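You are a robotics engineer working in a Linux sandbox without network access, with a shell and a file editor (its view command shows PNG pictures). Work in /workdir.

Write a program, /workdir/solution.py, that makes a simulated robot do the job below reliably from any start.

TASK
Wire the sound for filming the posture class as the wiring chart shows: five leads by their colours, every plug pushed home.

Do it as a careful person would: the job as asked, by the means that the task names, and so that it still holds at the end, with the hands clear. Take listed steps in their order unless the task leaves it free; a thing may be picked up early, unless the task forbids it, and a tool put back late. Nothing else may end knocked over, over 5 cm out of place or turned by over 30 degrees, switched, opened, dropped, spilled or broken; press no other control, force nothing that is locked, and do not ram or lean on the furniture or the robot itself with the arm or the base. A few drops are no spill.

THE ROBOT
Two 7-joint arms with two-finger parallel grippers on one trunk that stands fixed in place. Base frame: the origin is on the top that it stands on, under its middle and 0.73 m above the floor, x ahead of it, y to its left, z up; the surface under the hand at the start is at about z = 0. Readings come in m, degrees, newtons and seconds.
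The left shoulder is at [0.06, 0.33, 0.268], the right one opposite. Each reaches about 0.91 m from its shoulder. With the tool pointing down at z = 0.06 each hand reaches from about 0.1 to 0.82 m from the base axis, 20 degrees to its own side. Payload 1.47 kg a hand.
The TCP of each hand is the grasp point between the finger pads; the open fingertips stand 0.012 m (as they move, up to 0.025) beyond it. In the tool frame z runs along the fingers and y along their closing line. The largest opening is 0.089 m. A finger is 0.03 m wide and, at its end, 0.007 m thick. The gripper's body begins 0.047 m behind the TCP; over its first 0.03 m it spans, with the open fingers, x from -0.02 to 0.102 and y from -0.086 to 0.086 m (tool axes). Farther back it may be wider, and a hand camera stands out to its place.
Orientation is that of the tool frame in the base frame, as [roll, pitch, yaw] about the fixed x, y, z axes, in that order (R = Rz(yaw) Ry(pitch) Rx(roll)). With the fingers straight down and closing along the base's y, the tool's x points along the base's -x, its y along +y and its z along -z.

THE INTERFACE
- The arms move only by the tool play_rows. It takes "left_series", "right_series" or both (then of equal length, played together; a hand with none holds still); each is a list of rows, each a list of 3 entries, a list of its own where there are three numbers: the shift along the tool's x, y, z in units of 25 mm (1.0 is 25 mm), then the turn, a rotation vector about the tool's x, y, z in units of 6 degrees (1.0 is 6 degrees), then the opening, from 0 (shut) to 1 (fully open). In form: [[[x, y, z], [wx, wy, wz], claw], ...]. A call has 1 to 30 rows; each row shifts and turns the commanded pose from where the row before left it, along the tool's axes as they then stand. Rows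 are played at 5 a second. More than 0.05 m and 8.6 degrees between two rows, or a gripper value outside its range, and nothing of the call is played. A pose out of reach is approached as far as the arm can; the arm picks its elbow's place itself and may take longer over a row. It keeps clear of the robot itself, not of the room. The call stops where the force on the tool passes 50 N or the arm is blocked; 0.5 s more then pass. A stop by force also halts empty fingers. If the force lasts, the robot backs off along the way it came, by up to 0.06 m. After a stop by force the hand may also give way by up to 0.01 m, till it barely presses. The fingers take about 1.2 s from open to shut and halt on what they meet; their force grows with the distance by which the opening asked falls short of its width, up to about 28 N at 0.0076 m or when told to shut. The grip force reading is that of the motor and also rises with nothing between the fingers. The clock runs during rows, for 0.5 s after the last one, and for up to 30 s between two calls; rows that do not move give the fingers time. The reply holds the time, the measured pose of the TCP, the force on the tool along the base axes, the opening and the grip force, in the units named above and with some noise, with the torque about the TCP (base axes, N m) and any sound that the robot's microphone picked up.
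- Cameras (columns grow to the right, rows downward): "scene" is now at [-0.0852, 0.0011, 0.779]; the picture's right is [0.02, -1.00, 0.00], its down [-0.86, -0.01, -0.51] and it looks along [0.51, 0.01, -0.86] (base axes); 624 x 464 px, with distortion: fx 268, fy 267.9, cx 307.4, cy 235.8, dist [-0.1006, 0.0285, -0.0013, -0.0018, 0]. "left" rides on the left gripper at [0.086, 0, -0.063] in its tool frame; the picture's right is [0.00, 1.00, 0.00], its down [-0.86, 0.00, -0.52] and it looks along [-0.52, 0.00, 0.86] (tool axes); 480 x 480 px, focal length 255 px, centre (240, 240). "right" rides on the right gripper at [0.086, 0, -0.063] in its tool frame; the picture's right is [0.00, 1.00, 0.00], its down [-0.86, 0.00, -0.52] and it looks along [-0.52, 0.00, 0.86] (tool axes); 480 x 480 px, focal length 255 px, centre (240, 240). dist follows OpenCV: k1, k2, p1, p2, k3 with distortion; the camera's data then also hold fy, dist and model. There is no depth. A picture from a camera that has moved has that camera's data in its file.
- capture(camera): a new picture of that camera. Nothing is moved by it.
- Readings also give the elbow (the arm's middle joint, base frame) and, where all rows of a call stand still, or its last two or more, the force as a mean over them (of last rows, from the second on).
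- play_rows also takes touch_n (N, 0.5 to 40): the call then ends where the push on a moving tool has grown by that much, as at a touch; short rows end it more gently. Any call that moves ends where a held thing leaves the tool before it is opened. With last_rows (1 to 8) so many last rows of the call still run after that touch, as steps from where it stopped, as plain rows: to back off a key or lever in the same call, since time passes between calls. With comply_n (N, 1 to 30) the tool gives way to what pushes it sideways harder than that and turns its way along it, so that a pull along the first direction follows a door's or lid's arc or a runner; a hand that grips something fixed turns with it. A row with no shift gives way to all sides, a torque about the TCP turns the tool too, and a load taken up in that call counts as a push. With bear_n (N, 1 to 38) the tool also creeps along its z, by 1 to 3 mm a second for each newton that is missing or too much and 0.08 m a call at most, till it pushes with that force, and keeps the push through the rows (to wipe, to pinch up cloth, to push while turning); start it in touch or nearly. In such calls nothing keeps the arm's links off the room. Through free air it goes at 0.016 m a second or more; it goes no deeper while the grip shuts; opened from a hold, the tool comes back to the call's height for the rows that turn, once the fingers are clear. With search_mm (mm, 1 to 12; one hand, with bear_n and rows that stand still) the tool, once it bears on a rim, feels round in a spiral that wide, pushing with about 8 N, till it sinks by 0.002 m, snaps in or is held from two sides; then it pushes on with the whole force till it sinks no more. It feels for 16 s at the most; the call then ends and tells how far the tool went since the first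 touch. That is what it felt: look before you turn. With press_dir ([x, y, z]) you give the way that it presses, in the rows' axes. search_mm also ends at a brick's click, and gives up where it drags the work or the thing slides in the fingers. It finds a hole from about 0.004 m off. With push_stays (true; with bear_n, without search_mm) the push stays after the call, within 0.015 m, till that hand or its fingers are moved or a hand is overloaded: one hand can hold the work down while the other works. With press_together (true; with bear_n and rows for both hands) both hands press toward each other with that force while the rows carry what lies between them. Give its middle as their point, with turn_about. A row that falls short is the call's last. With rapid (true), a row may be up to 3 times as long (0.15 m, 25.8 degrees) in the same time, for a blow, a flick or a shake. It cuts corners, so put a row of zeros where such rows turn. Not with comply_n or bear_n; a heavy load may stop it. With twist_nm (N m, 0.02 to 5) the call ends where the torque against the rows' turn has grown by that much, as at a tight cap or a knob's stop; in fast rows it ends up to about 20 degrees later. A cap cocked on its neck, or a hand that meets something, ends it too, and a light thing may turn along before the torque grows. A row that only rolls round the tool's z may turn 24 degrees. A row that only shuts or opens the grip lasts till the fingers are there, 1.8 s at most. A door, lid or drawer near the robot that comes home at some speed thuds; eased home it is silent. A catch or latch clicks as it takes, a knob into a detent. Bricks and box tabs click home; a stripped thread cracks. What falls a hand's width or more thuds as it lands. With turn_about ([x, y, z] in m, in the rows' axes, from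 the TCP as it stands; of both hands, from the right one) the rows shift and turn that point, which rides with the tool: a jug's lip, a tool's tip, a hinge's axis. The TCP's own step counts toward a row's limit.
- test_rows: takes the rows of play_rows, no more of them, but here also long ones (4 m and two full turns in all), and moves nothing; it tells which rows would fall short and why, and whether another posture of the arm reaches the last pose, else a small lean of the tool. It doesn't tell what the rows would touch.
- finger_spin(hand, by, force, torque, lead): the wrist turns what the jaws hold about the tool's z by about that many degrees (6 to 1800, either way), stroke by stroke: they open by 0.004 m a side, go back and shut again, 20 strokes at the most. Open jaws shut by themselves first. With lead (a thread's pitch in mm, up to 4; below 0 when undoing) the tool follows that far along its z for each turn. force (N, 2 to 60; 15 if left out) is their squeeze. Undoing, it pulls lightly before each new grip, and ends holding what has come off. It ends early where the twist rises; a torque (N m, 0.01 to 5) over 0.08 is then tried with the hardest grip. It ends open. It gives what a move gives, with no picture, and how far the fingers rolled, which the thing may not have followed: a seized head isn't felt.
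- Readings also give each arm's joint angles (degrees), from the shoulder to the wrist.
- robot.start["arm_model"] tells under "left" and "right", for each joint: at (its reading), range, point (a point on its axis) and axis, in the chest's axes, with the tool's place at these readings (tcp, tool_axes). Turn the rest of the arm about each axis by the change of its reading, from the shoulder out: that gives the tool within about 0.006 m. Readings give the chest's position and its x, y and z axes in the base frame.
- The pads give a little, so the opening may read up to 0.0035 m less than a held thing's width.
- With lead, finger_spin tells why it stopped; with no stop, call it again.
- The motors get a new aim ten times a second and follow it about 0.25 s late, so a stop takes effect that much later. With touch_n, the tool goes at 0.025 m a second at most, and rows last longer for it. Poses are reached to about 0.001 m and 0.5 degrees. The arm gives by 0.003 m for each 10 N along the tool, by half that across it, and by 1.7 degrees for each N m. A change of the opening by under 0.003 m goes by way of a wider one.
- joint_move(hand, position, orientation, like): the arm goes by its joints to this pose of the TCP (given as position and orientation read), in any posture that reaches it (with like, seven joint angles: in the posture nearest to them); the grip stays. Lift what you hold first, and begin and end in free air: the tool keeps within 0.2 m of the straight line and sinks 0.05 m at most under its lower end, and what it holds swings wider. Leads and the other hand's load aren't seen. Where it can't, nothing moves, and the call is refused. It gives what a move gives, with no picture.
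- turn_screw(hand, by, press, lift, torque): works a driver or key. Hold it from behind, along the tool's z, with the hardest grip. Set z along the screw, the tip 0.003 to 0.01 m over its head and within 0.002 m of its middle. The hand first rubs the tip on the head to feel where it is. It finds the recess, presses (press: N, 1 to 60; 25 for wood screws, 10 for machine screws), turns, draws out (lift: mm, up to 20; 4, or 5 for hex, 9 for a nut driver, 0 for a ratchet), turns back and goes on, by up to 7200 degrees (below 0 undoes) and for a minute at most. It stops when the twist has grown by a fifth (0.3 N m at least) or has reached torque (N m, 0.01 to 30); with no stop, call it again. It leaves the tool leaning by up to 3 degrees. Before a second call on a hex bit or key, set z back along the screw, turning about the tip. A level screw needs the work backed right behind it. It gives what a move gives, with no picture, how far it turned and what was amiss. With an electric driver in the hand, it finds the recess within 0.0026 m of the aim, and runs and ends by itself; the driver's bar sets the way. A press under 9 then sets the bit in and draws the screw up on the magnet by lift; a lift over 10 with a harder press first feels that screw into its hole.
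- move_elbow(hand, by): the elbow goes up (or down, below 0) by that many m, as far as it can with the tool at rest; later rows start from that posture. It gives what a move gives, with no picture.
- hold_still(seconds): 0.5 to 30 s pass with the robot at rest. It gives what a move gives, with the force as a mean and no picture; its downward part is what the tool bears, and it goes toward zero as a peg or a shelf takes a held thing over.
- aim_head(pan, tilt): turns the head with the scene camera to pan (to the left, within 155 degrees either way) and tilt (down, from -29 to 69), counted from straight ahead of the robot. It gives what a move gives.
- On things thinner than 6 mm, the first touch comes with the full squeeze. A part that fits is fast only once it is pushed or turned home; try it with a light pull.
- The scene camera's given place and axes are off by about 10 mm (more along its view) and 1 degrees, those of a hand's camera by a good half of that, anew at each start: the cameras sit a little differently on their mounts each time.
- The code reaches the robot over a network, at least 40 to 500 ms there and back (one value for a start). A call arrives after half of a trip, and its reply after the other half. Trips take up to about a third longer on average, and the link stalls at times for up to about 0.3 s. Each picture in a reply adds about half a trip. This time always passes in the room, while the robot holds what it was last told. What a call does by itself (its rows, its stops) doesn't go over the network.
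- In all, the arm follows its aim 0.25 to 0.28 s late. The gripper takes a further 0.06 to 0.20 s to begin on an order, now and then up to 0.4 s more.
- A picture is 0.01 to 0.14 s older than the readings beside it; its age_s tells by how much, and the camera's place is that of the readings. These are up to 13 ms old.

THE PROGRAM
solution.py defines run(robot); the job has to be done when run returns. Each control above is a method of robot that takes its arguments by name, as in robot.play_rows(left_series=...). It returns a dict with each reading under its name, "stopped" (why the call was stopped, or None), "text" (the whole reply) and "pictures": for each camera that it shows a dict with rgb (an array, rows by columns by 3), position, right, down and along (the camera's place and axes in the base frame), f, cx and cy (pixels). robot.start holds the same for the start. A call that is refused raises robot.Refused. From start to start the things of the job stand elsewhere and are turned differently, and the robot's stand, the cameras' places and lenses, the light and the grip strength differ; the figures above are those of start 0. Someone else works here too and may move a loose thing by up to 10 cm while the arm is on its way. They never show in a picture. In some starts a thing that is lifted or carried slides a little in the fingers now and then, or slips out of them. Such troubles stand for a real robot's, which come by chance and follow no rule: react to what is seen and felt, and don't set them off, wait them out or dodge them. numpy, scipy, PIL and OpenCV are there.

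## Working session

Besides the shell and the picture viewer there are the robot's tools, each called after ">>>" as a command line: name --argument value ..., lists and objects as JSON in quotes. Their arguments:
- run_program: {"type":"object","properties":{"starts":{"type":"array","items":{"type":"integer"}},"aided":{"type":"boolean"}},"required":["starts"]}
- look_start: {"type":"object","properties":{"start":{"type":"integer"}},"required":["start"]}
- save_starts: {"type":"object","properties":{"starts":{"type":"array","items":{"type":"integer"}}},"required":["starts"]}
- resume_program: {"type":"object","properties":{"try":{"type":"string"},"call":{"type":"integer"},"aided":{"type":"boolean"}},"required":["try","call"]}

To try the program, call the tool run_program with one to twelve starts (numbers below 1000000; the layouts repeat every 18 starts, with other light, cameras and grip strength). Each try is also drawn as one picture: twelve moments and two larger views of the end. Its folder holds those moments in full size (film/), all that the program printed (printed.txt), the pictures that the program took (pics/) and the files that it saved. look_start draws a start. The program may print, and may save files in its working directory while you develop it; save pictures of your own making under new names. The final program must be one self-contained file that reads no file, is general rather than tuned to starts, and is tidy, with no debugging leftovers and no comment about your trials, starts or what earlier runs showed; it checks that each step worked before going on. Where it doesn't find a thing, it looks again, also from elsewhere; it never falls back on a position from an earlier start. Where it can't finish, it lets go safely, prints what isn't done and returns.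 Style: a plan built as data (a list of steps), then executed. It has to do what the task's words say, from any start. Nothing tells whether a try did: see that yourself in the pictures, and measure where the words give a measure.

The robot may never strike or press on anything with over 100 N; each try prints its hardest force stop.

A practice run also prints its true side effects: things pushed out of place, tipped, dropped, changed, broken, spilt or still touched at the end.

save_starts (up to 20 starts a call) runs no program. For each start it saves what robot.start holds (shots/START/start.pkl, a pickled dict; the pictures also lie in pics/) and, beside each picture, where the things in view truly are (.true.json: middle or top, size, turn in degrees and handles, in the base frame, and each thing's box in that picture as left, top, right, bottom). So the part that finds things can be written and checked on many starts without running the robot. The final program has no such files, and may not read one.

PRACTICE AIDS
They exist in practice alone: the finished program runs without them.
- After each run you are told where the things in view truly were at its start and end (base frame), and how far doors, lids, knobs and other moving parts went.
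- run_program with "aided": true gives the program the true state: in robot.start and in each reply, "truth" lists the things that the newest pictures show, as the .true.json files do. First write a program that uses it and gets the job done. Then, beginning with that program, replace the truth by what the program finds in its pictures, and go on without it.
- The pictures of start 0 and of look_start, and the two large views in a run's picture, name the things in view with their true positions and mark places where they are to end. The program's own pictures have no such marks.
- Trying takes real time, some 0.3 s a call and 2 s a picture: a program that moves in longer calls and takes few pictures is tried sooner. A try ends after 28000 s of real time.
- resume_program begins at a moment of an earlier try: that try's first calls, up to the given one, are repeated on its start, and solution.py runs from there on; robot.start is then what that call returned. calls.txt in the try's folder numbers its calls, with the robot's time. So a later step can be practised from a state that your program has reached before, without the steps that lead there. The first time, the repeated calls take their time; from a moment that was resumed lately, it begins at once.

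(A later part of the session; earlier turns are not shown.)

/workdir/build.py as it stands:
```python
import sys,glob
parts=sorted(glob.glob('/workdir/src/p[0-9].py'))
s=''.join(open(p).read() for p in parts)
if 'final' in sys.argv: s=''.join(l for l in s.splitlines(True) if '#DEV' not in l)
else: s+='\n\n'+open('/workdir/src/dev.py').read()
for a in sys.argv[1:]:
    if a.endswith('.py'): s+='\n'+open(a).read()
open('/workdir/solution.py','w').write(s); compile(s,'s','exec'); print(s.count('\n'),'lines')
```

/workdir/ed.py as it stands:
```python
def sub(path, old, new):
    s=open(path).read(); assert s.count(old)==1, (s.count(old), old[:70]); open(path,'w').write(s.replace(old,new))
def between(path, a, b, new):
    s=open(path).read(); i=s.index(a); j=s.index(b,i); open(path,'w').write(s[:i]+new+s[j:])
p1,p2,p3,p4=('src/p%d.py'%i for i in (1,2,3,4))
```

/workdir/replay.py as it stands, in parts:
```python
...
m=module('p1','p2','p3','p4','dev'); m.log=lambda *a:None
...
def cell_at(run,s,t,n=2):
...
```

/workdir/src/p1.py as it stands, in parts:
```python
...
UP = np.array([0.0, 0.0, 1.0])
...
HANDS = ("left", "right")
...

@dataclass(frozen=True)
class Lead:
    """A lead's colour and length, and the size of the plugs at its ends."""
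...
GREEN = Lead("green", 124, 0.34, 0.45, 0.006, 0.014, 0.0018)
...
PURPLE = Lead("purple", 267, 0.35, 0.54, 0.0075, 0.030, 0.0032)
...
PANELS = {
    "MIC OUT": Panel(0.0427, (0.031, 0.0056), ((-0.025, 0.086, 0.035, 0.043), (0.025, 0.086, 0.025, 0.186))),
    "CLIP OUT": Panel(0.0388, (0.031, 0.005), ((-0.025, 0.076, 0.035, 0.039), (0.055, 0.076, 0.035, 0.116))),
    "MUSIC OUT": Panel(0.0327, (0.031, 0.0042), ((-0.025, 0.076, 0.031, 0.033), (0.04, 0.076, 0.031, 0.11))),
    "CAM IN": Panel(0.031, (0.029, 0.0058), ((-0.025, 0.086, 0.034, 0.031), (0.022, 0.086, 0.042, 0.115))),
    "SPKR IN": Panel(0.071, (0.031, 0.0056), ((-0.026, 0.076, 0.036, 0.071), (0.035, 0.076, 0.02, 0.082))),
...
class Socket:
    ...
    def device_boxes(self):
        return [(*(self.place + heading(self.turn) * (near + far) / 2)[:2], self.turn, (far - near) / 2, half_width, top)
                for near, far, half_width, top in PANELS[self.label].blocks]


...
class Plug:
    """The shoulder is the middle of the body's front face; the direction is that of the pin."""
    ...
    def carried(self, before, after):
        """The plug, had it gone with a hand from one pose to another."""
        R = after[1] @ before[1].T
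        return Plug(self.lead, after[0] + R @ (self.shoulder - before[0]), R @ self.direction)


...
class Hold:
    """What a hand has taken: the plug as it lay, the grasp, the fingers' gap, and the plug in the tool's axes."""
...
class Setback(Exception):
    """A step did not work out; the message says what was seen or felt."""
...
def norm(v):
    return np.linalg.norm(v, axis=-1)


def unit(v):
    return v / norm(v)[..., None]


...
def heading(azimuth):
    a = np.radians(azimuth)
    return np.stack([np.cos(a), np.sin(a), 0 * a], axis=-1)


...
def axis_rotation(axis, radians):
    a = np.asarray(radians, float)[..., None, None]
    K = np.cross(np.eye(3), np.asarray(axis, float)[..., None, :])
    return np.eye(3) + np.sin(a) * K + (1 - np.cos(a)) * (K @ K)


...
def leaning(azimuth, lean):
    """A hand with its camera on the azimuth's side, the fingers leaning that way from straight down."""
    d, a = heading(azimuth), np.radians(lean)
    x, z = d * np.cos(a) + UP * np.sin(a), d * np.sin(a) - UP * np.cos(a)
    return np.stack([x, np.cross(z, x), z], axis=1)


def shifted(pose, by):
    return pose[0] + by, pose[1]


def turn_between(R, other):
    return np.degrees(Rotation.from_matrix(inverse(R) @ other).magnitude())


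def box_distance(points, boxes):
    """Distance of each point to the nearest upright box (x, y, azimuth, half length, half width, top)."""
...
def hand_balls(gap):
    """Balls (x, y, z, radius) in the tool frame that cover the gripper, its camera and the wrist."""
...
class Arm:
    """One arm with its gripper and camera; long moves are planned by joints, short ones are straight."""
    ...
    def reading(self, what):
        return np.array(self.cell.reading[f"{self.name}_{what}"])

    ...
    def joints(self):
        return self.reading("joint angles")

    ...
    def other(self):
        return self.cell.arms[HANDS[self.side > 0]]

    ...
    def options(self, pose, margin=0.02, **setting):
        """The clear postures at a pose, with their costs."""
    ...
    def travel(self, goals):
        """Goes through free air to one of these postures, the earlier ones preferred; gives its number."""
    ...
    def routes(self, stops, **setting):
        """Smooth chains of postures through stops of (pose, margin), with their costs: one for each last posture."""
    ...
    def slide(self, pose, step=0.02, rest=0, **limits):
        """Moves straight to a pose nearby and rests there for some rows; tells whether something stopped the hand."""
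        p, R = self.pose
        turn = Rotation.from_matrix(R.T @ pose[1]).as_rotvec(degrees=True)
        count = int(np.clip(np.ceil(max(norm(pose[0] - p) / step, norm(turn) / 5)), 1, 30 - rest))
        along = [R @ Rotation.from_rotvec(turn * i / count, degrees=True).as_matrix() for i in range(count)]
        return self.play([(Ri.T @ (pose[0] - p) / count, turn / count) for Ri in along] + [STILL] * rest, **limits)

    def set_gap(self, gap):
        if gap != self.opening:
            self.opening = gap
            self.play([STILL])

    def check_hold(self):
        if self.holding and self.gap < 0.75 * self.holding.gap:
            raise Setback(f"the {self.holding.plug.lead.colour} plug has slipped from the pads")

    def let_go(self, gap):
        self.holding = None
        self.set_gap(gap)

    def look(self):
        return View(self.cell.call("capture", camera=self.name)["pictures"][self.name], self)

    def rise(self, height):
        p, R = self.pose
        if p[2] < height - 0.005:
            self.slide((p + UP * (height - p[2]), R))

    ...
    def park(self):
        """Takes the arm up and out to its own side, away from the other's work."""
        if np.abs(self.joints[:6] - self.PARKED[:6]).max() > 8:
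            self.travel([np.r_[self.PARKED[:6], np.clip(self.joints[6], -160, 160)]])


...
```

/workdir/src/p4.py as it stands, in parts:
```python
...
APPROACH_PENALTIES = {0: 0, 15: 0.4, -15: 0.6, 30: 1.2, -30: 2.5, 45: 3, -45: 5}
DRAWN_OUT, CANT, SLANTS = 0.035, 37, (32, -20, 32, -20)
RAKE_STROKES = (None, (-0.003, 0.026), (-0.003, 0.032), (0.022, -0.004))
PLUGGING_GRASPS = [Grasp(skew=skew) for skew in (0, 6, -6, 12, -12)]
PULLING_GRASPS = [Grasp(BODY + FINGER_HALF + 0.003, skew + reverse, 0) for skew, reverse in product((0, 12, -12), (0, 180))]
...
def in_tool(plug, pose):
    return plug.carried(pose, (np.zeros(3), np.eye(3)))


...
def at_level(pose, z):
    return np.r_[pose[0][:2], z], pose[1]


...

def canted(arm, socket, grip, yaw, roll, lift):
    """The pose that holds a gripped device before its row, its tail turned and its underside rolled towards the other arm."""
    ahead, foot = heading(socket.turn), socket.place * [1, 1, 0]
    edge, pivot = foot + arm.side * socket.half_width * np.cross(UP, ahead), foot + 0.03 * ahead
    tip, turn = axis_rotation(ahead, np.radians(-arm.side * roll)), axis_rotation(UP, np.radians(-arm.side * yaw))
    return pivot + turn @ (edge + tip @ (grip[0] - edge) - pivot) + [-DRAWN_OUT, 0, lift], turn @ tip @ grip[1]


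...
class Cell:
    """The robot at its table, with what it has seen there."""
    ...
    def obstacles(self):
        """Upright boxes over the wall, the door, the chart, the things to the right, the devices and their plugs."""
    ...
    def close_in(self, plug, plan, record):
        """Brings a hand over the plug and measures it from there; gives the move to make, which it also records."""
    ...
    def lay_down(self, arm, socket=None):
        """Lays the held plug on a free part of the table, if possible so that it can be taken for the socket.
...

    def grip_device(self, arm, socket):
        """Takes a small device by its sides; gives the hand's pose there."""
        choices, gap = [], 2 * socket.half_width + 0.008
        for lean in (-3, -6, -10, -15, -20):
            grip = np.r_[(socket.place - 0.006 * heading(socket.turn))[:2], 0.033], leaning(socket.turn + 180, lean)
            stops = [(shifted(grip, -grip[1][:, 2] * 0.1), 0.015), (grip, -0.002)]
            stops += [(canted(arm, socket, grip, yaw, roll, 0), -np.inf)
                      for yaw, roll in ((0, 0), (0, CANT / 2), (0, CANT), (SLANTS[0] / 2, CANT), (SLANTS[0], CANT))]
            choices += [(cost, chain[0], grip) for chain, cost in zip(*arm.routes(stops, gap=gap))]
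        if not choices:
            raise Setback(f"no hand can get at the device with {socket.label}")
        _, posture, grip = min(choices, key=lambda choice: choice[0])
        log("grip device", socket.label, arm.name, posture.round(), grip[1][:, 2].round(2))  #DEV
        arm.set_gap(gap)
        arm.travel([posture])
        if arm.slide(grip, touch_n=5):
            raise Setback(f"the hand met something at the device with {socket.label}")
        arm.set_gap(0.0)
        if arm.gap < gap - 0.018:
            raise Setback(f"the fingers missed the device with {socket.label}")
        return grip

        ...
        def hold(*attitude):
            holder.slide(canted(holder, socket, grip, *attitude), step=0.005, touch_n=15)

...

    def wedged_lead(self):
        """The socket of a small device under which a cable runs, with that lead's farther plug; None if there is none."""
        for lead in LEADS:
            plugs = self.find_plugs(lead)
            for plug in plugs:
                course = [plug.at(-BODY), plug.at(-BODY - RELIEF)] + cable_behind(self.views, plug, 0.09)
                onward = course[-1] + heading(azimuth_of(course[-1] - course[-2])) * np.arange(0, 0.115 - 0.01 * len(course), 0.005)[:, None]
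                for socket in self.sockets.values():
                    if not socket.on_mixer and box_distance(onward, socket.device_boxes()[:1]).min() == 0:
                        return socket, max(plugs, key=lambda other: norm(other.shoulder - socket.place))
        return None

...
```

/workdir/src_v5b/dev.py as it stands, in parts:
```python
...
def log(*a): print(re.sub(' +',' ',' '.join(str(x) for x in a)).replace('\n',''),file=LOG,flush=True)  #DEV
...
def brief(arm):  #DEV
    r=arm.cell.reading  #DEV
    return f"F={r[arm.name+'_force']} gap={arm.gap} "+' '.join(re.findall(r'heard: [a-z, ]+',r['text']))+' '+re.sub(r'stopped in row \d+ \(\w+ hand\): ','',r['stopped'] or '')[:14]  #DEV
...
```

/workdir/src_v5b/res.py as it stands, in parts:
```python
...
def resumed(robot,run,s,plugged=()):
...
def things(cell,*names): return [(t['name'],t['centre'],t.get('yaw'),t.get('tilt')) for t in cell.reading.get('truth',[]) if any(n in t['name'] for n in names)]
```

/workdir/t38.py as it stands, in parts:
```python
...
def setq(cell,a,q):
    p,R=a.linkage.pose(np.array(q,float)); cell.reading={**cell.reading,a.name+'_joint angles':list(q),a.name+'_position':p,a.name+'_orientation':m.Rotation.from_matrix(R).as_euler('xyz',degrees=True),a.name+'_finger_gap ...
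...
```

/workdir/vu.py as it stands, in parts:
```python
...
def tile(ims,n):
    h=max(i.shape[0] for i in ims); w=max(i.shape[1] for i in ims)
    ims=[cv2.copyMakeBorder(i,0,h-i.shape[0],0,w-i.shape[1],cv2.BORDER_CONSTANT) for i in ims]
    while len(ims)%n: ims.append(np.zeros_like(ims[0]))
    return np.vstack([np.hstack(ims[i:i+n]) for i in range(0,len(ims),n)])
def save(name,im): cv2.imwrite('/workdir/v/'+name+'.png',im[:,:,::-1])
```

View /workdir/runs/043_start52/film.png

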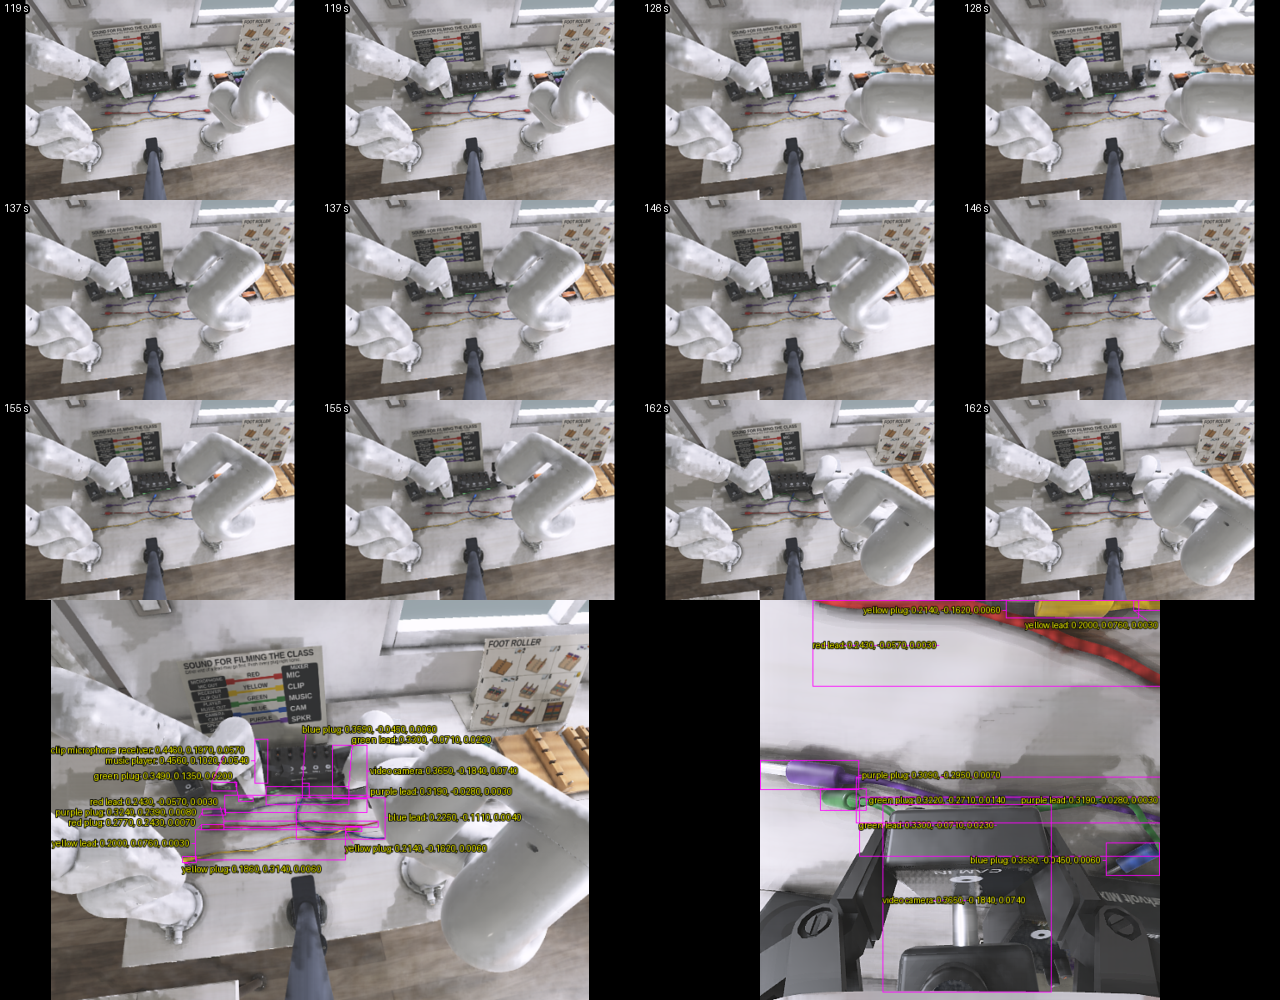

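```bash
cd /workdir
cat > t42.py <<'E'
from t38 import *
from itertools import product
for s in (6,16):
    t0=[float(l.split()[-1]) for l in open(f'runs/023_start{s}/log.txt') if l.startswith('==')][0]
    cell=cell_at(23,s,t0); socket=cell.sockets['CLIP OUT' if s==6 else 'CAM IN']; holder=cell.arms['left' if s==6 else 'right']
    gap=2*socket.half_width+.008; obs=cell.obstacles(); own=socket.device_boxes(); rest=[b for b in obs if b not in own]
    ah=m.heading(socket.turn); sd=np.cross(m.UP,ah)
    pts=np.array([socket.place*[1,1,0]+ah*x+sd*y+m.UP*z for a,b,w,t in m.PANELS[socket.label].blocks for x in np.linspace(a,b,4) for y in (-w,0,w) for z in np.linspace(0.005,t,4)])
    B=m.hand_balls(gap-.008)
    for lean in (-3,-10):
      grip=np.r_[(socket.place-.006*m.heading(socket.turn))[:2],.033],m.leaning(socket.turn+180,lean)
      print('own room',lean,round(1000*(m.box_distance(grip[0]+B[:,:3]@grip[1].T,own)-B[:,3])[:7].min()))
      loc=(pts-grip[0])@grip[1]
      for d,yaw in product((.03,.045,.06),(0,10,20,30)):
        m.DRAWN_OUT=d; cell.obstacles=lambda:rest
        stops=[(m.shifted(grip,-grip[1][:,2]*.1),-np.inf),(grip,-np.inf)]+[(m.canted(holder,socket,grip,y,r,0),-np.inf) for y,r in ((yaw/2,0),(yaw,20),(yaw,40),(yaw,58))]
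        ch,co=holder.routes(stops,gap=gap-.008,other_at=m.Arm.PARKED)
        print(s,lean,d,yaw,[len(holder.options(p,mg,gap=gap)[0]) for p,mg in stops[2:]],len(ch),co.min().round(1) if len(co) else None,'hand',[round(1000*(m.box_distance(p+B[:,:3]@R.T,rest)-B[:,3]).min()) for (p,R),_ in stops[2:]],'dev',[round(1000*m.box_distance(p+loc@R.T,rest).min()) for (p,R),_ in stops[2:]],ch[co.argmin()].round().astype(int)[-1].tolist() if len(ch) else '')
E
python3 t42.py 2>&1 | cut -c1-170 | tail -52
```

```text
own room -3 8
6 -3 0.03 0 [44, 33, 16, 34] 6 7.3 hand [14, 24, 44, 67] dev [22, 27, 43, 46] [54, -93, -116, 159, -60, 55, -166]
6 -3 0.03 10 [45, 42, 30, 57] 11 7.3 hand [18, 30, 49, 70] dev [21, 26, 36, 35] [59, -105, -110, 150, -60, 71, -166]
6 -3 0.03 20 [44, 50, 59, 53] 39 6.2 hand [23, 37, 53, 67] dev [20, 20, 28, 23] [-39, 18, 22, 143, 44, 66, 110]
6 -3 0.03 30 [44, 52, 59, 53] 44 5.8 hand [27, 43, 57, 41] dev [17, 13, 20, 6] [-57, 28, 42, 137, 26, 65, 119]
6 -3 0.045 0 [40, 28, 10, 30] 4 7.8 hand [27, 33, 51, 71] dev [20, 25, 42, 61] [48, -94, -117, 161, -62, 58, -166]
6 -3 0.045 10 [40, 33, 44, 55] 18 6.9 hand [31, 40, 55, 74] dev [18, 23, 40, 50] [-47, 12, 27, 153, 52, 62, 107]
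6 -3 0.045 20 [38, 43, 58, 56] 18 7.8 hand [36, 46, 59, 76] dev [17, 16, 34, 37] [-74, 25, 54, 148, 31, 58, 119]
6 -3 0.045 30 [34, 48, 58, 55] 38 6.1 hand [40, 53, 63, 56] dev [14, 10, 28, 19] [-55, 25, 39, 140, 29, 66, 116]
6 -3 0.06 0 [32, 14, 20, 24] 1 8.6 hand [42, 46, 60, 78] dev [19, 25, 42, 63] [38, -104, -120, 162, -69, 71, -163]
6 -3 0.06 10 [26, 26, 39, 57] 1 8.2 hand [46, 52, 64, 81] dev [17, 20, 37, 59] [50, -107, -113, 154, -63, 77, -166]
6 -3 0.06 20 [24, 34, 31, 58] 0 None hand [50, 58, 68, 82] dev [14, 13, 31, 51] 
6 -3 0.06 30 [21, 42, 30, 58] 0 None hand [53, 64, 71, 70] dev [11, 6, 25, 33] 
own room -10 20
6 -10 0.03 0 [29, 11, 23, 27] 3 9.0 hand [13, 23, 45, 68] dev [22, 27, 43, 46] [47, -92, -120, 163, -66, 49, -166]
6 -10 0.03 10 [24, 27, 20, 32] 2 8.0 hand [17, 29, 49, 71] dev [21, 26, 36, 35] [-63, 13, 42, 155, 58, 57, 104]
6 -10 0.03 20 [20, 39, 30, 54] 0 None hand [22, 35, 53, 74] dev [20, 20, 28, 23] 
6 -10 0.03 30 [19, 44, 30, 53] 18 7.1 hand [26, 41, 57, 61] dev [17, 13, 20, 6] [-60, 25, 42, 141, 34, 62, 113]
6 -10 0.045 0 [19, 8, 15, 18] 1 9.7 hand [26, 32, 51, 72] dev [20, 25, 42, 61] [40, -95, -123, 165, -69, 56, -166]
6 -10 0.045 10 [14, 19, 14, 31] 0 None hand [30, 38, 55, 74] dev [18, 23, 40, 50] 
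6 -10 0.045 20 [12, 28, 53, 56] 0 None hand [34, 45, 58, 76] dev [17, 16, 34, 37] 
6 -10 0.045 30 [13, 39, 60, 54] 0 None hand [38, 51, 62, 71] dev [14, 10, 28, 19] 
6 -10 0.06 0 [14, 2, 5, 19] 1 11.0 hand [40, 44, 59, 79] dev [19, 25, 42, 63] [31, -100, -126, 167, -74, 65, -166]
6 -10 0.06 10 [13, 7, 27, 31] 0 None hand [44, 50, 63, 80] dev [17, 20, 37, 59] 
6 -10 0.06 20 [12, 18, 40, 57] 0 None hand [47, 56, 67, 82] dev [14, 13, 31, 51] 
6 -10 0.06 30 [9, 32, 58, 57] 0 None hand [51, 62, 70, 82] dev [11, 6, 25, 33] 
own room -3 -3
16 -3 0.03 0 [53, 53, 30, 57] 37 5.5 hand [21, 36, 49, 22] dev [19, 9, 0, 0] [-77, 25, 54, 148, 42, 52, 119]
16 -3 0.03 10 [27, 55, 57, 50] 44 5.0 hand [26, 42, 40, 9] dev [15, 17, 1, 0] [-63, 26, 43, 140, 36, 60, 119]
16 -3 0.03 20 [29, 55, 52, 50] 46 5.2 hand [30, 40, 24, -26] dev [11, 10, 5, 0] [-59, 32, 41, 132, 26, 65, 122]
16 -3 0.03 30 [54, 55, 52, 50] 49 5.1 hand [35, 24, 8, -40] dev [7, 5, 6, 0] [-51, 35, 37, 124, 19, 72, 122]
16 -3 0.045 0 [50, 51, 30, 58] 27 6.9 hand [32, 42, 56, 22] dev [19, 20, 13, 0] [58, -103, -110, 148, -59, 68, -166]
16 -3 0.045 10 [52, 54, 57, 51] 40 5.1 hand [37, 49, 49, 18] dev [15, 17, 2, 0] [-61, 23, 40, 142, 38, 61, 116]
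16 -3 0.045 20 [52, 54, 56, 51] 44 5.1 hand [41, 55, 36, -11] dev [11, 10, 11, 0] [-57, 28, 39, 135, 28, 66, 119]
16 -3 0.045 30 [50, 54, 54, 53] 49 5.4 hand [46, 39, 20, -39] dev [7, 5, 12, 0] [-60, 37, 45, 127, 15, 70, 125]
16 -3 0.06 0 [46, 40, 31, 55] 12 7.3 hand [45, 52, 64, 22] dev [19, 26, 24, 14] [54, -104, -111, 150, -60, 70, -166]
16 -3 0.06 10 [46, 50, 30, 53] 34 5.6 hand [49, 58, 59, 21] dev [15, 17, 13, 0] [-45, 18, 23, 144, 44, 65, 110]
16 -3 0.06 20 [46, 52, 55, 53] 47 5.3 hand [54, 65, 48, 4] dev [11, 10, 12, 0] [-62, 28, 42, 138, 27, 64, 119]
16 -3 0.06 30 [50, 52, 55, 55] 48 5.3 hand [58, 53, 32, -31] dev [7, 5, 12, 0] [-53, 31, 38, 130, 21, 71, 119]
own room -10 1
16 -10 0.03 0 [47, 38, 31, 32] 7 6.7 hand [23, 36, 53, 22] dev [19, 9, 0, 0] [-78, 21, 54, 152, 53, 50, 110]
16 -10 0.03 10 [49, 54, 31, 56] 31 7.0 hand [28, 42, 48, 16] dev [15, 17, 1, 0] [-83, 33, 59, 146, 31, 49, 122]
16 -10 0.03 20 [49, 56, 55, 54] 41 5.7 hand [32, 46, 31, 2] dev [11, 10, 5, 0] [-54, 26, 35, 136, 37, 64, 113]
16 -10 0.03 30 [44, 56, 55, 49] 46 6.0 hand [36, 29, 13, -42] dev [7, 5, 6, 0] [-58, 34, 41, 129, 23, 67, 119]
16 -10 0.045 0 [39, 27, 29, 32] 5 6.8 hand [33, 41, 56, 22] dev [19, 20, 13, 0] [-26, 11, 3, 153, 65, 64, 101]
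16 -10 0.045 10 [38, 45, 30, 53] 23 6.2 hand [37, 47, 58, 18] dev [15, 17, 2, 0] [-65, 21, 42, 147, 45, 58, 110]
16 -10 0.045 20 [38, 52, 57, 51] 38 6.0 hand [41, 54, 45, 12] dev [11, 10, 11, 0] [-51, 23, 30, 139, 39, 65, 110]
16 -10 0.045 30 [38, 54, 58, 51] 42 5.9 hand [45, 43, 26, -27] dev [7, 5, 12, 0] [-56, 31, 39, 131, 26, 67, 116]
16 -10 0.06 0 [19, 23, 20, 31] 3 7.9 hand [45, 50, 63, 22] dev [19, 26, 24, 14] [-71, 13, 46, 156, 58, 56, 104]
16 -10 0.06 10 [19, 34, 31, 54] 0 None hand [49, 57, 66, 18] dev [15, 17, 13, 0] 
16 -10 0.06 20 [19, 43, 57, 54] 34 6.5 hand [52, 63, 57, 18] dev [11, 10, 12, 0] [-65, 25, 43, 142, 34, 61, 113]
16 -10 0.06 30 [18, 52, 58, 54] 20 7.8 hand [56, 58, 39, -12] dev [7, 5, 12, 0] [37, 42, -58, 129, 61, 100, 86]
```

```bash
cd /workdir && cp -r src src_v6 && python3 - <<'E'
from ed import *
sub(p4,"DRAWN_OUT, CANT, SLANTS = 0.035, 37, (32, -20, 32, -20)\n","CANT, HARDEST_PULL = 58, 37\n")
between(p4,"def canted(arm, socket, grip, yaw, roll, lift):","@dataclass\nclass Move:",'''def canting(arm, socket, grip, drawn_out, yaw):
    """The hand's poses that draw a gripped device out of its row and roll it over its outer edge, just off the table."""
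    ahead, foot, poses = heading(socket.turn), socket.place * [1, 1, 0], []
    edge, pivot = foot + arm.side * socket.half_width * np.cross(UP, ahead), foot + 0.03 * ahead
    for part in np.linspace(0, 1, 4):
        tip = axis_rotation(ahead, np.radians(-arm.side * CANT * part))
        turn = axis_rotation(UP, np.radians(-arm.side * yaw * min(0.5 + 1.5 * part, 1)))
        place = pivot + turn @ (edge + tip @ (grip[0] - edge) - pivot) + [-drawn_out, -arm.side * 0.025 * part, 0.006]
        poses.append((place, turn @ tip @ grip[1]))
    return poses


''')
between(p4,"    def grip_device(self, arm, socket):","    def wedged_lead(self):",'''    def plan_canting(self, arm, socket, gap):
        """How to take a small device by its sides and cant it clear of the rest: the posture over it, the grip, the poses."""
        others, choices = [box for box in self.obstacles() if box not in socket.device_boxes()], []
        outline = np.array([socket.place * [1, 1, 0] + along * heading(socket.turn) + across * heading(socket.turn + 90) + UP * z
                            for near, far, half, top in PANELS[socket.label].blocks
                            for along, across, z in product(np.linspace(near, far, 4), (-half, 0, half), np.linspace(0, top, 4))])
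        for lean, drawn_out, yaw in product((-3, -10, -16), (0.045, 0.06, 0.075), (0, 10, 20)):
            grip = np.r_[(socket.place - 0.006 * heading(socket.turn))[:2], 0.033], leaning(socket.turn + 180, lean)
            poses, balls = canting(arm, socket, grip, drawn_out, yaw), hand_balls(gap)
            points, radii = np.r_[(outline - grip[0]) @ grip[1], balls[:, :3]], np.r_[np.zeros(len(outline)), balls[:, 3]]
            if min((box_distance(p + points @ R.T, others) - radii).min() for p, R in poses) > 0.006:
                stops = [(shifted(grip, -grip[1][:, 2] * 0.1), 0.015), (grip, -0.002)] + [(pose, -np.inf) for pose in poses]
                choices += [(cost + 30 * drawn_out, chain[0], grip, poses) for chain, cost in zip(*arm.routes(stops, gap=gap))]
                log("canting", lean, drawn_out, yaw, np.round(min([c[0] for c in choices if c[3] is poses], default=0), 1))  #DEV
        if not choices:
            raise Setback(f"no hand can get at the device with {socket.label}")
        return min(choices, key=lambda choice: choice[0])[1:]

    def pull_free(self, puller, foot):
        """Draws the held lead taut from the foot of the canted device and on in small steps; tells whether it gave way."""
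        (far, R), stretch = puller.pose, 0.0
        away = unit(np.array([-0.02, far[1] - foot[1], 0]))
        line = np.r_[foot[:2], far[2]] + away * (norm((far - foot)[:2]) - 0.01), axis_rotation(heading(90), np.radians(15)) @ R
        if not (puller.slide(line, step=0.005, touch_n=4) or puller.slide(shifted(line, away * 0.15), step=0.005, touch_n=4)):
            return True
        taut = puller.pose
        while stretch < 0.09:
            stretch += 0.004
            stopped = puller.slide(shifted(taut, away * stretch), step=0.002, rest=2)
            pull = norm(puller.reading("force"))
            log("pulled", round(stretch * 1000), puller.pose[0].round(3), brief(puller), brief(puller.other), [(t["centre"], t["tilt"]) for t in self.reading.get("truth", []) if t["name"] in ("video camera", "clip microphone receiver")])  #DEV
            if stopped or pull > HARDEST_PULL or pull < 5 and stretch > 0.05:
                break
        puller.other.look()  #DEV
        puller.slide(shifted(puller.pose, -away * min(stretch, 0.0008 * pull)), step=0.004)
        puller.check_hold()
        return pull < 5 and not stopped

    def unwedge(self, socket, plug):
        """Frees a cable that is wedged at a small device's feet: one hand cants the device, the other pulls the far plug."""
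        puller = self.arms[HANDS[int(plug.shoulder[1] < socket.place[1])]]
        holder, gap = puller.other, 2 * socket.half_width + 0.008
        self.pick(self.close_in(plug, partial(self.plan_shifting, PULLING_GRASPS, [puller], []), []))
        start = puller.pose
        puller.rise(start[0][2] + 0.015)
        puller.slide(shifted(puller.pose, heading(90) * holder.side * 0.03), touch_n=3)
        posture, grip, poses = self.plan_canting(holder, socket, gap)
        holder.set_gap(gap)
        holder.travel([posture])
        way = [shifted(grip, UP * 0.008)]
        try:
            if holder.slide(grip, touch_n=5):
                raise Setback(f"the hand met something at the device with {socket.label}")
            holder.set_gap(0.0)
            if holder.gap < gap - 0.018:
                raise Setback(f"the fingers missed the device with {socket.label}")
            holder.slide(way[0], step=0.002)
            for pose in poses:
                if holder.slide(pose, step=0.004, touch_n=15):
                    raise Setback(f"the device with {socket.label} met something")
                way.append(pose)
                log("canted", ((holder.pose[0] - pose[0]) * 1000).round(), turn_between(holder.pose[1], pose[1]).round(), holder.joints.round(), brief(holder))  #DEV
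            if self.pull_free(puller, holder.pose[0] - 0.01 * heading(socket.turn)):
                self.trapped.discard(plug.lead)
        finally:
            self.put_back(holder, grip, way, gap)
        puller.holding.plug = puller.holding.plug.carried(at_level(start, 0), (puller.pose[0] * [1, 1, 0], start[1]))
        self.lay_down(puller)

    def put_back(self, arm, grip, way, gap):
        """Takes a gripped device back along its way, high enough to leave the cable behind, and lets go of it in its place."""
        if arm.opening == 0:
            for pose in reversed(way):
                arm.slide(shifted(pose, UP * 0.006), step=0.004, touch_n=15)
            arm.slide(shifted(grip, -UP * 0.002), step=0.002, touch_n=20)
            log("put back", ((arm.pose[0] - grip[0]) * 1000).round(), brief(arm)); arm.look()  #DEV
            arm.let_go(gap)
        arm.slide(shifted(arm.pose, -grip[1][:, 2] * 0.1))
        arm.rise(0.2)
        arm.park()

''')
E
cat > src/x_a.py <<'E'
def run(robot):
    s=60 if robot.start['right_gripper_force']>10 else 52
    cell=resumed(robot,40,s); socket=cell.sockets['CLIP OUT' if s==60 else 'CAM IN']; lead=PURPLE if s==60 else GREEN
    H,P=(cell.arms[h] for h in (HANDS if s==60 else HANDS[::-1]))
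    plug=Plug(lead,np.r_[P.pose[0][:2]+[0,P.side*.046],lead.radius],heading(90*P.side))
    def pick(m): P.holding=Hold(plug,PULLING_GRASPS[0],P.gap,in_tool(plug,P.pose))
    cell.close_in=lambda *a:None; cell.pick=pick; cell.lay_down=lambda a:None; P.rise=lambda h:None
    cell.trapped.add(lead); cell.unwedge(socket,plug); log('trapped',cell.trapped)
E
python3 build.py src/res.py src/x_a.py && cat > t43.py <<'E'
from t38 import *
import time
m.log=print
for s in (6,16):
    t0=[float(l.split()[-1]) for l in open(f'runs/023_start{s}/log.txt') if l.startswith('==')][0]
    cell=cell_at(23,s,t0); socket=cell.sockets['CLIP OUT' if s==6 else 'CAM IN']; H=cell.arms['left' if s==6 else 'right']
    setq(cell,H.other,m.Arm.PARKED); t=time.time(); print(cell.plan_canting(H,socket,2*socket.half_width+.008)[0].round(),time.time()-t)
E
python3 t43.py | tr '\n' ';'
```

```text
1985 lines
canting -3 0.045 0 8.8;canting -3 0.045 10 8.7;canting -3 0.045 20 7.6;canting -3 0.06 0 9.9;canting -3 0.06 10 9.4;canting -3 0.075 0 11.1;canting -3 0.075 10 10.4;canting -10 0.045 0 10.7;canting -10 0.045 10 10.2;canting -10 0.045 20 0;canting -10 0.06 0 0;canting -10 0.06 10 11.1;canting -10 0.075 0 0;canting -10 0.075 10 0;canting -16 0.045 0 0;canting -16 0.045 10 12.0;canting -16 0.045 20 0;canting -16 0.06 0 0;canting -16 0.06 10 0;canting -16 0.075 0 0;canting -16 0.075 10 0;[-39. -47.  62. 154.  48.  60. 167.] 0.8660929203033447;canting -3 0.06 0 0;canting -3 0.075 0 0;canting -3 0.075 10 0;canting -10 0.06 0 9.9;canting -10 0.075 0 11.2;canting -10 0.075 10 0;canting -16 0.06 0 11.2;canting -16 0.075 0 0;canting -16 0.075 10 0;[  84.  -55.  -65.  155.  -62.   62. -121.] 0.3355557918548584;
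```

>>> resume_program --try "040_start52" --call 62 --aided true

```text
start 52: the program ran to its end; ended at 217 s after 41 calls; force stops 0; side effects: sd green lead a is still touched; picture: runs/044_start52/film.png
truly, at the start (base frame, m): red lead middle [0.243, -0.057, 0.003]; red plug middle [0.277, 0.243, 0.007], turned -5.0 degrees; red plug middle [0.206, -0.357, 0.007], turned 172.0 degrees; yellow lead middle [0.2, 0.076, 0.003]; yellow plug middle [0.186, 0.314, 0.006], turned 5.0 degrees; yellow plug middle [0.214, -0.162, 0.006], turned -165.0 degrees; green lead middle [0.377, -0.092, 0.003]; green plug middle [0.357, 0.131, 0.006], turned 6.0 degrees; green plug middle [0.396, -0.315, 0.007], turned -139.0 degrees; blue lead middle [0.223, -0.111, 0.004]; blue plug middle [0.35, -0.054, 0.006], turned 57.0 degrees; blue plug middle [0.161, -0.303, 0.006], turned -12.0 degrees; purple lead middle [0.32, -0.028, 0.003]; purple plug middle [0.326, 0.239, 0.007], turned 178.0 degrees; purple plug middle [0.316, -0.295, 0.007], turned 0.0 degrees; video camera middle [0.435, -0.225, 0.059], turned -86.0 degrees
truly, at the end (base frame, m): red lead middle [0.243, -0.057, 0.003]; red plug middle [0.277, 0.243, 0.007], turned -5.0 degrees; red plug middle [0.206, -0.357, 0.007], turned 172.0 degrees; yellow lead middle [0.199, 0.076, 0.003]; yellow plug middle [0.187, 0.315, 0.006], turned 11.0 degrees; yellow plug middle [0.215, -0.162, 0.006], turned -141.0 degrees; green lead middle [0.356, -0.064, 0.007]; green plug middle [0.299, 0.152, 0.02], turned 1.0 degrees; green plug middle [0.387, -0.282, 0.008], turned -159.0 degrees; blue lead middle [0.21, -0.104, 0.004]; blue plug middle [0.302, -0.031, 0.016], turned 30.0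 degrees; blue plug middle [0.162, -0.303, 0.006], turned -13.0 degrees; purple lead middle [0.317, -0.028, 0.003]; purple plug middle [0.324, 0.239, 0.008], turned 113.0 degrees; purple plug middle [0.313, -0.295, 0.007], turned -177.0 degrees; music player middle [0.456, 0.102, 0.054], turned -92.0 degrees
```

```bash
cd /workdir; grep -av "^canting" runs/044_start52/log.txt | cut -c1-220
```

```text
MOVED video camera t 146.8 total [-62. 1. 1.] 1.0
canted [-2. 0. -1.] 0.0 [ 87. -42. -81. 165. -80. 42. -109.] F=[0.3, -2.0, -3.7] gap=0.0702 
MOVED video camera t 148.7 total [-56. -10. 12.] 1.0
canted [2. 0. 2.] 0.0 [ 74. -55. -90. 167. -75. 35. -130.] F=[-0.5, -0.5, -8.8] gap=0.0702 
MOVED video camera t 150.8 total [-57. -25. 12.] 1.0
canted [-1. 0. 0.] 1.0 [ 64. -70. -104. 166. -66. 35. -154.] F=[0.5, 0.1, -8.0] gap=0.0702 
MOVED video camera t 152.5 total [-53. -38. 5.] 0.0
canted [ 1. -1. -0.] 0.0 [ 57. -87. -115. 159. -55. 47. -172.] F=[-0.3, 1.0, -7.8] gap=0.0702 
pulled 4 [0.313 0.096 0.043] F=[0.5, -5.4, 0.3] gap=0.0069 F=[-0.4, 4.6, -8.9] gap=0.0702 [([0.379, -0.259, 0.065], 57)]
pulled 8 [0.312 0.098 0.042] F=[0.9, -7.7, 0.5] gap=0.0069 F=[-0.6, 6.5, -8.9] gap=0.0702 [([0.378, -0.258, 0.065], 57)]
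MOVED video camera t 164.4 total [-57. -30. 5.] 1.0
pulled 12 [0.313 0.102 0.044] F=[0.4, -13.1, 1.5] gap=0.0069 F=[-2.1, 11.3, -11.1] gap=0.0702 [([0.377, -0.255, 0.064], 57)]
pulled 16 [0.313 0.107 0.043] F=[1.0, -16.9, 2.3] gap=0.0069 F=[1.0, 17.1, -11.1] gap=0.0702 [([0.377, -0.253, 0.065], 57)]
pulled 20 [0.312 0.11 0.044] F=[0.5, -20.7, 2.4] gap=0.0069 F=[-1.4, 19.0, -10.3] gap=0.0702 [([0.376, -0.25, 0.065], 57)]
pulled 24 [0.312 0.116 0.044] F=[0.9, -21.9, 2.2] gap=0.0069 F=[-0.7, 22.0, -9.2] gap=0.0702 [([0.375, -0.248, 0.065], 58)]
MOVED video camera t 172.9 total [-60. -21. 6.] 1.0
pulled 28 [0.311 0.12 0.045] F=[0.5, -26.1, 1.9] gap=0.0069 F=[-2.3, 25.7, -10.9] gap=0.0702 [([0.374, -0.246, 0.065], 58)]
pulled 32 [0.311 0.123 0.044] F=[1.3, -29.1, 2.8] gap=0.0069 F=[-1.1, 29.3, -11.6] gap=0.0702 [([0.374, -0.244, 0.065], 58)]
pulled 36 [0.312 0.127 0.043] F=[2.0, -29.9, 3.2] gap=0.0077 F=[-2.0, 29.5, -12.0] gap=0.0702 [([0.373, -0.243, 0.065], 58)]
pulled 40 [0.31 0.131 0.044] F=[1.6, -35.1, 3.8] gap=0.0077 F=[-1.4, 34.6, -11.7] gap=0.0702 [([0.372, -0.241, 0.066], 58)]
pulled 44 [0.31 0.135 0.044] F=[1.6, -38.3, 4.5] gap=0.0077 F=[-2.6, 37.8, -10.9] gap=0.0702 [([0.371, -0.239, 0.066], 58)]
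MOVED video camera t 186.0 total [-56. -32. 12.] 1.0
MOVED video camera t 189.9 total [-59. -15. 16.] 1.0
MOVED video camera t 191.7 total [-58. 0. 9.] 0.0
MOVED video camera t 195.6 total [-3. 4. 10.] 2.0
MOVED video camera t 198.6 total [-2. 4. 0.] 1.0
put back [-2. 4. 4.] F=[-12.1, 27.8, 6.9] gap=0.0702 
MOVED video camera t 207.4 total [-5. 30. 0.] -3.0
trapped {Lead(colour='green', hue=124, saturation=0.34, length=0.45, radius=0.006, pin=0.014, pin_radius=0.0018)}
```

```bash
cd /workdir && python3 - <<'E'
import cv2,glob,numpy as np
from vu import *
fs=sorted(glob.glob('runs/044_start52/pics/*.png'))+sorted(glob.glob('runs/041_start60/pics/*.png'))[:2]
save('a',tile([(255*(cv2.imread(f)[:,:,::-1]/255.)**.8).astype(np.uint8) for f in fs],2)); print(fs)
E
```

```text
['runs/044_start52/pics/117_right.png', 'runs/044_start52/pics/127_right.png', 'runs/041_start60/pics/127_left.png', 'runs/041_start60/pics/149_left.png']
```

View /workdir/v/a.png

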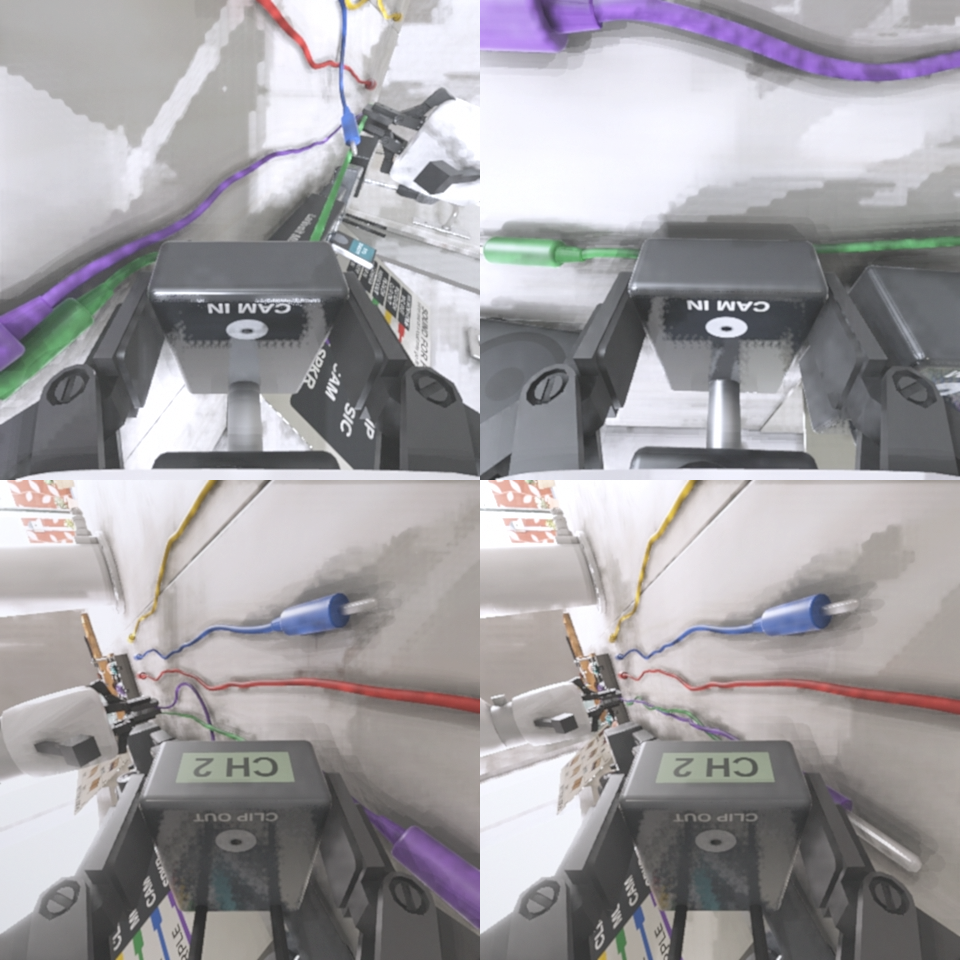

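```bash
cd /workdir
cat > src/x_b.py <<'E'
def pull_free(self,P,foot):
    H=P.other; far,R=P.pose; R=axis_rotation(heading(90),np.radians(15))@R; hold=H.pose; socket=self.sockets['CAM IN']
    def show(x): log(x,P.pose[0].round(3),brief(P),brief(H),[t[1:] for t in things(self,'green plug','video')])
    for slant,yaw in ((-22,0),(8,12),(0,0)):
        turn=axis_rotation(UP,np.radians(yaw)); H.slide((hold[0]+[-yaw*.001,yaw*.001,0],turn@hold[1]),step=.004,touch_n=15)
        away=heading(90-slant); Rs=axis_rotation(UP,np.radians(-slant))@R; base=np.r_[foot[:2],far[2]]
        P.slide((base+away*.27,Rs),step=.01,touch_n=4); P.slide((base+away*.42,Rs),step=.005,touch_n=4); show('taut %d %d'%(slant,yaw))
        taut=P.pose; d=.012
        while d<.1:
            d+=.004; st=P.slide(shifted(taut,away*d),step=.002,rest=2); f=norm(P.reading('force')); show(round(d*1000))
            if st or f>42 or f<5 and d>.05 or H.gap<.05: break
        H.look(); P.slide((base+away*.27,Rs),step=.008)
        if f<5: return True
    return False
Cell.pull_free=pull_free; Cell.put_back=lambda *a:None
E
python3 build.py src/res.py src/x_a.py src/x_b.py
```

```text
2001 lines
```

>>> resume_program --try "040_start52" --call 62 --aided true

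```text
start 52: the program ran to its end; ended at 260 s after 54 calls; force stops 0; side effects: sd camera tipped; sd camera is still touched; sd green lead a is still touched; sd green lead b is still touched; picture: runs/045_start52/film.png
truly, at the start (base frame, m): red lead middle [0.243, -0.057, 0.003]; red plug middle [0.277, 0.243, 0.007], turned -5.0 degrees; red plug middle [0.206, -0.357, 0.007], turned 172.0 degrees; yellow lead middle [0.2, 0.076, 0.003]; yellow plug middle [0.186, 0.314, 0.006], turned 5.0 degrees; yellow plug middle [0.214, -0.162, 0.006], turned -165.0 degrees; green lead middle [0.377, -0.092, 0.003]; green plug middle [0.357, 0.131, 0.006], turned 6.0 degrees; green plug middle [0.396, -0.315, 0.007], turned -139.0 degrees; blue lead middle [0.223, -0.111, 0.004]; blue plug middle [0.35, -0.054, 0.006], turned 57.0 degrees; blue plug middle [0.161, -0.303, 0.006], turned -12.0 degrees; purple lead middle [0.32, -0.028, 0.003]; purple plug middle [0.326, 0.239, 0.007], turned 178.0 degrees; purple plug middle [0.316, -0.295, 0.007], turned 0.0 degrees; video camera middle [0.435, -0.225, 0.059], turned -86.0 degrees
truly, at the end (base frame, m): red lead middle [0.244, -0.056, 0.003]; red plug middle [0.277, 0.245, 0.007], turned -5.0 degrees; red plug middle [0.207, -0.356, 0.008], turned 168.0 degrees; yellow lead middle [0.209, 0.033, 0.004]; yellow plug middle [0.188, 0.269, 0.006], turned 12.0 degrees; yellow plug middle [0.2, -0.204, 0.006], turned -172.0 degrees; green lead middle [0.355, -0.109, 0.024]; green plug middle [0.321, 0.073, 0.014], turned -2.0 degrees; green plug middle [0.338, -0.288, 0.006], turned 169.0 degrees; blue lead middle [0.215, -0.113, 0.004]; blue plug middle [0.343, -0.022, 0.006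], turned 71.0 degrees; blue plug middle [0.161, -0.312, 0.006], turned -15.0 degrees; purple lead middle [0.31, -0.028, 0.003]; purple plug middle [0.324, 0.238, 0.008], turned 77.0 degrees; purple plug middle [0.315, -0.295, 0.008], turned 179.0 degrees; video camera middle [0.383, -0.255, 0.064], turned -86.0 degrees
```

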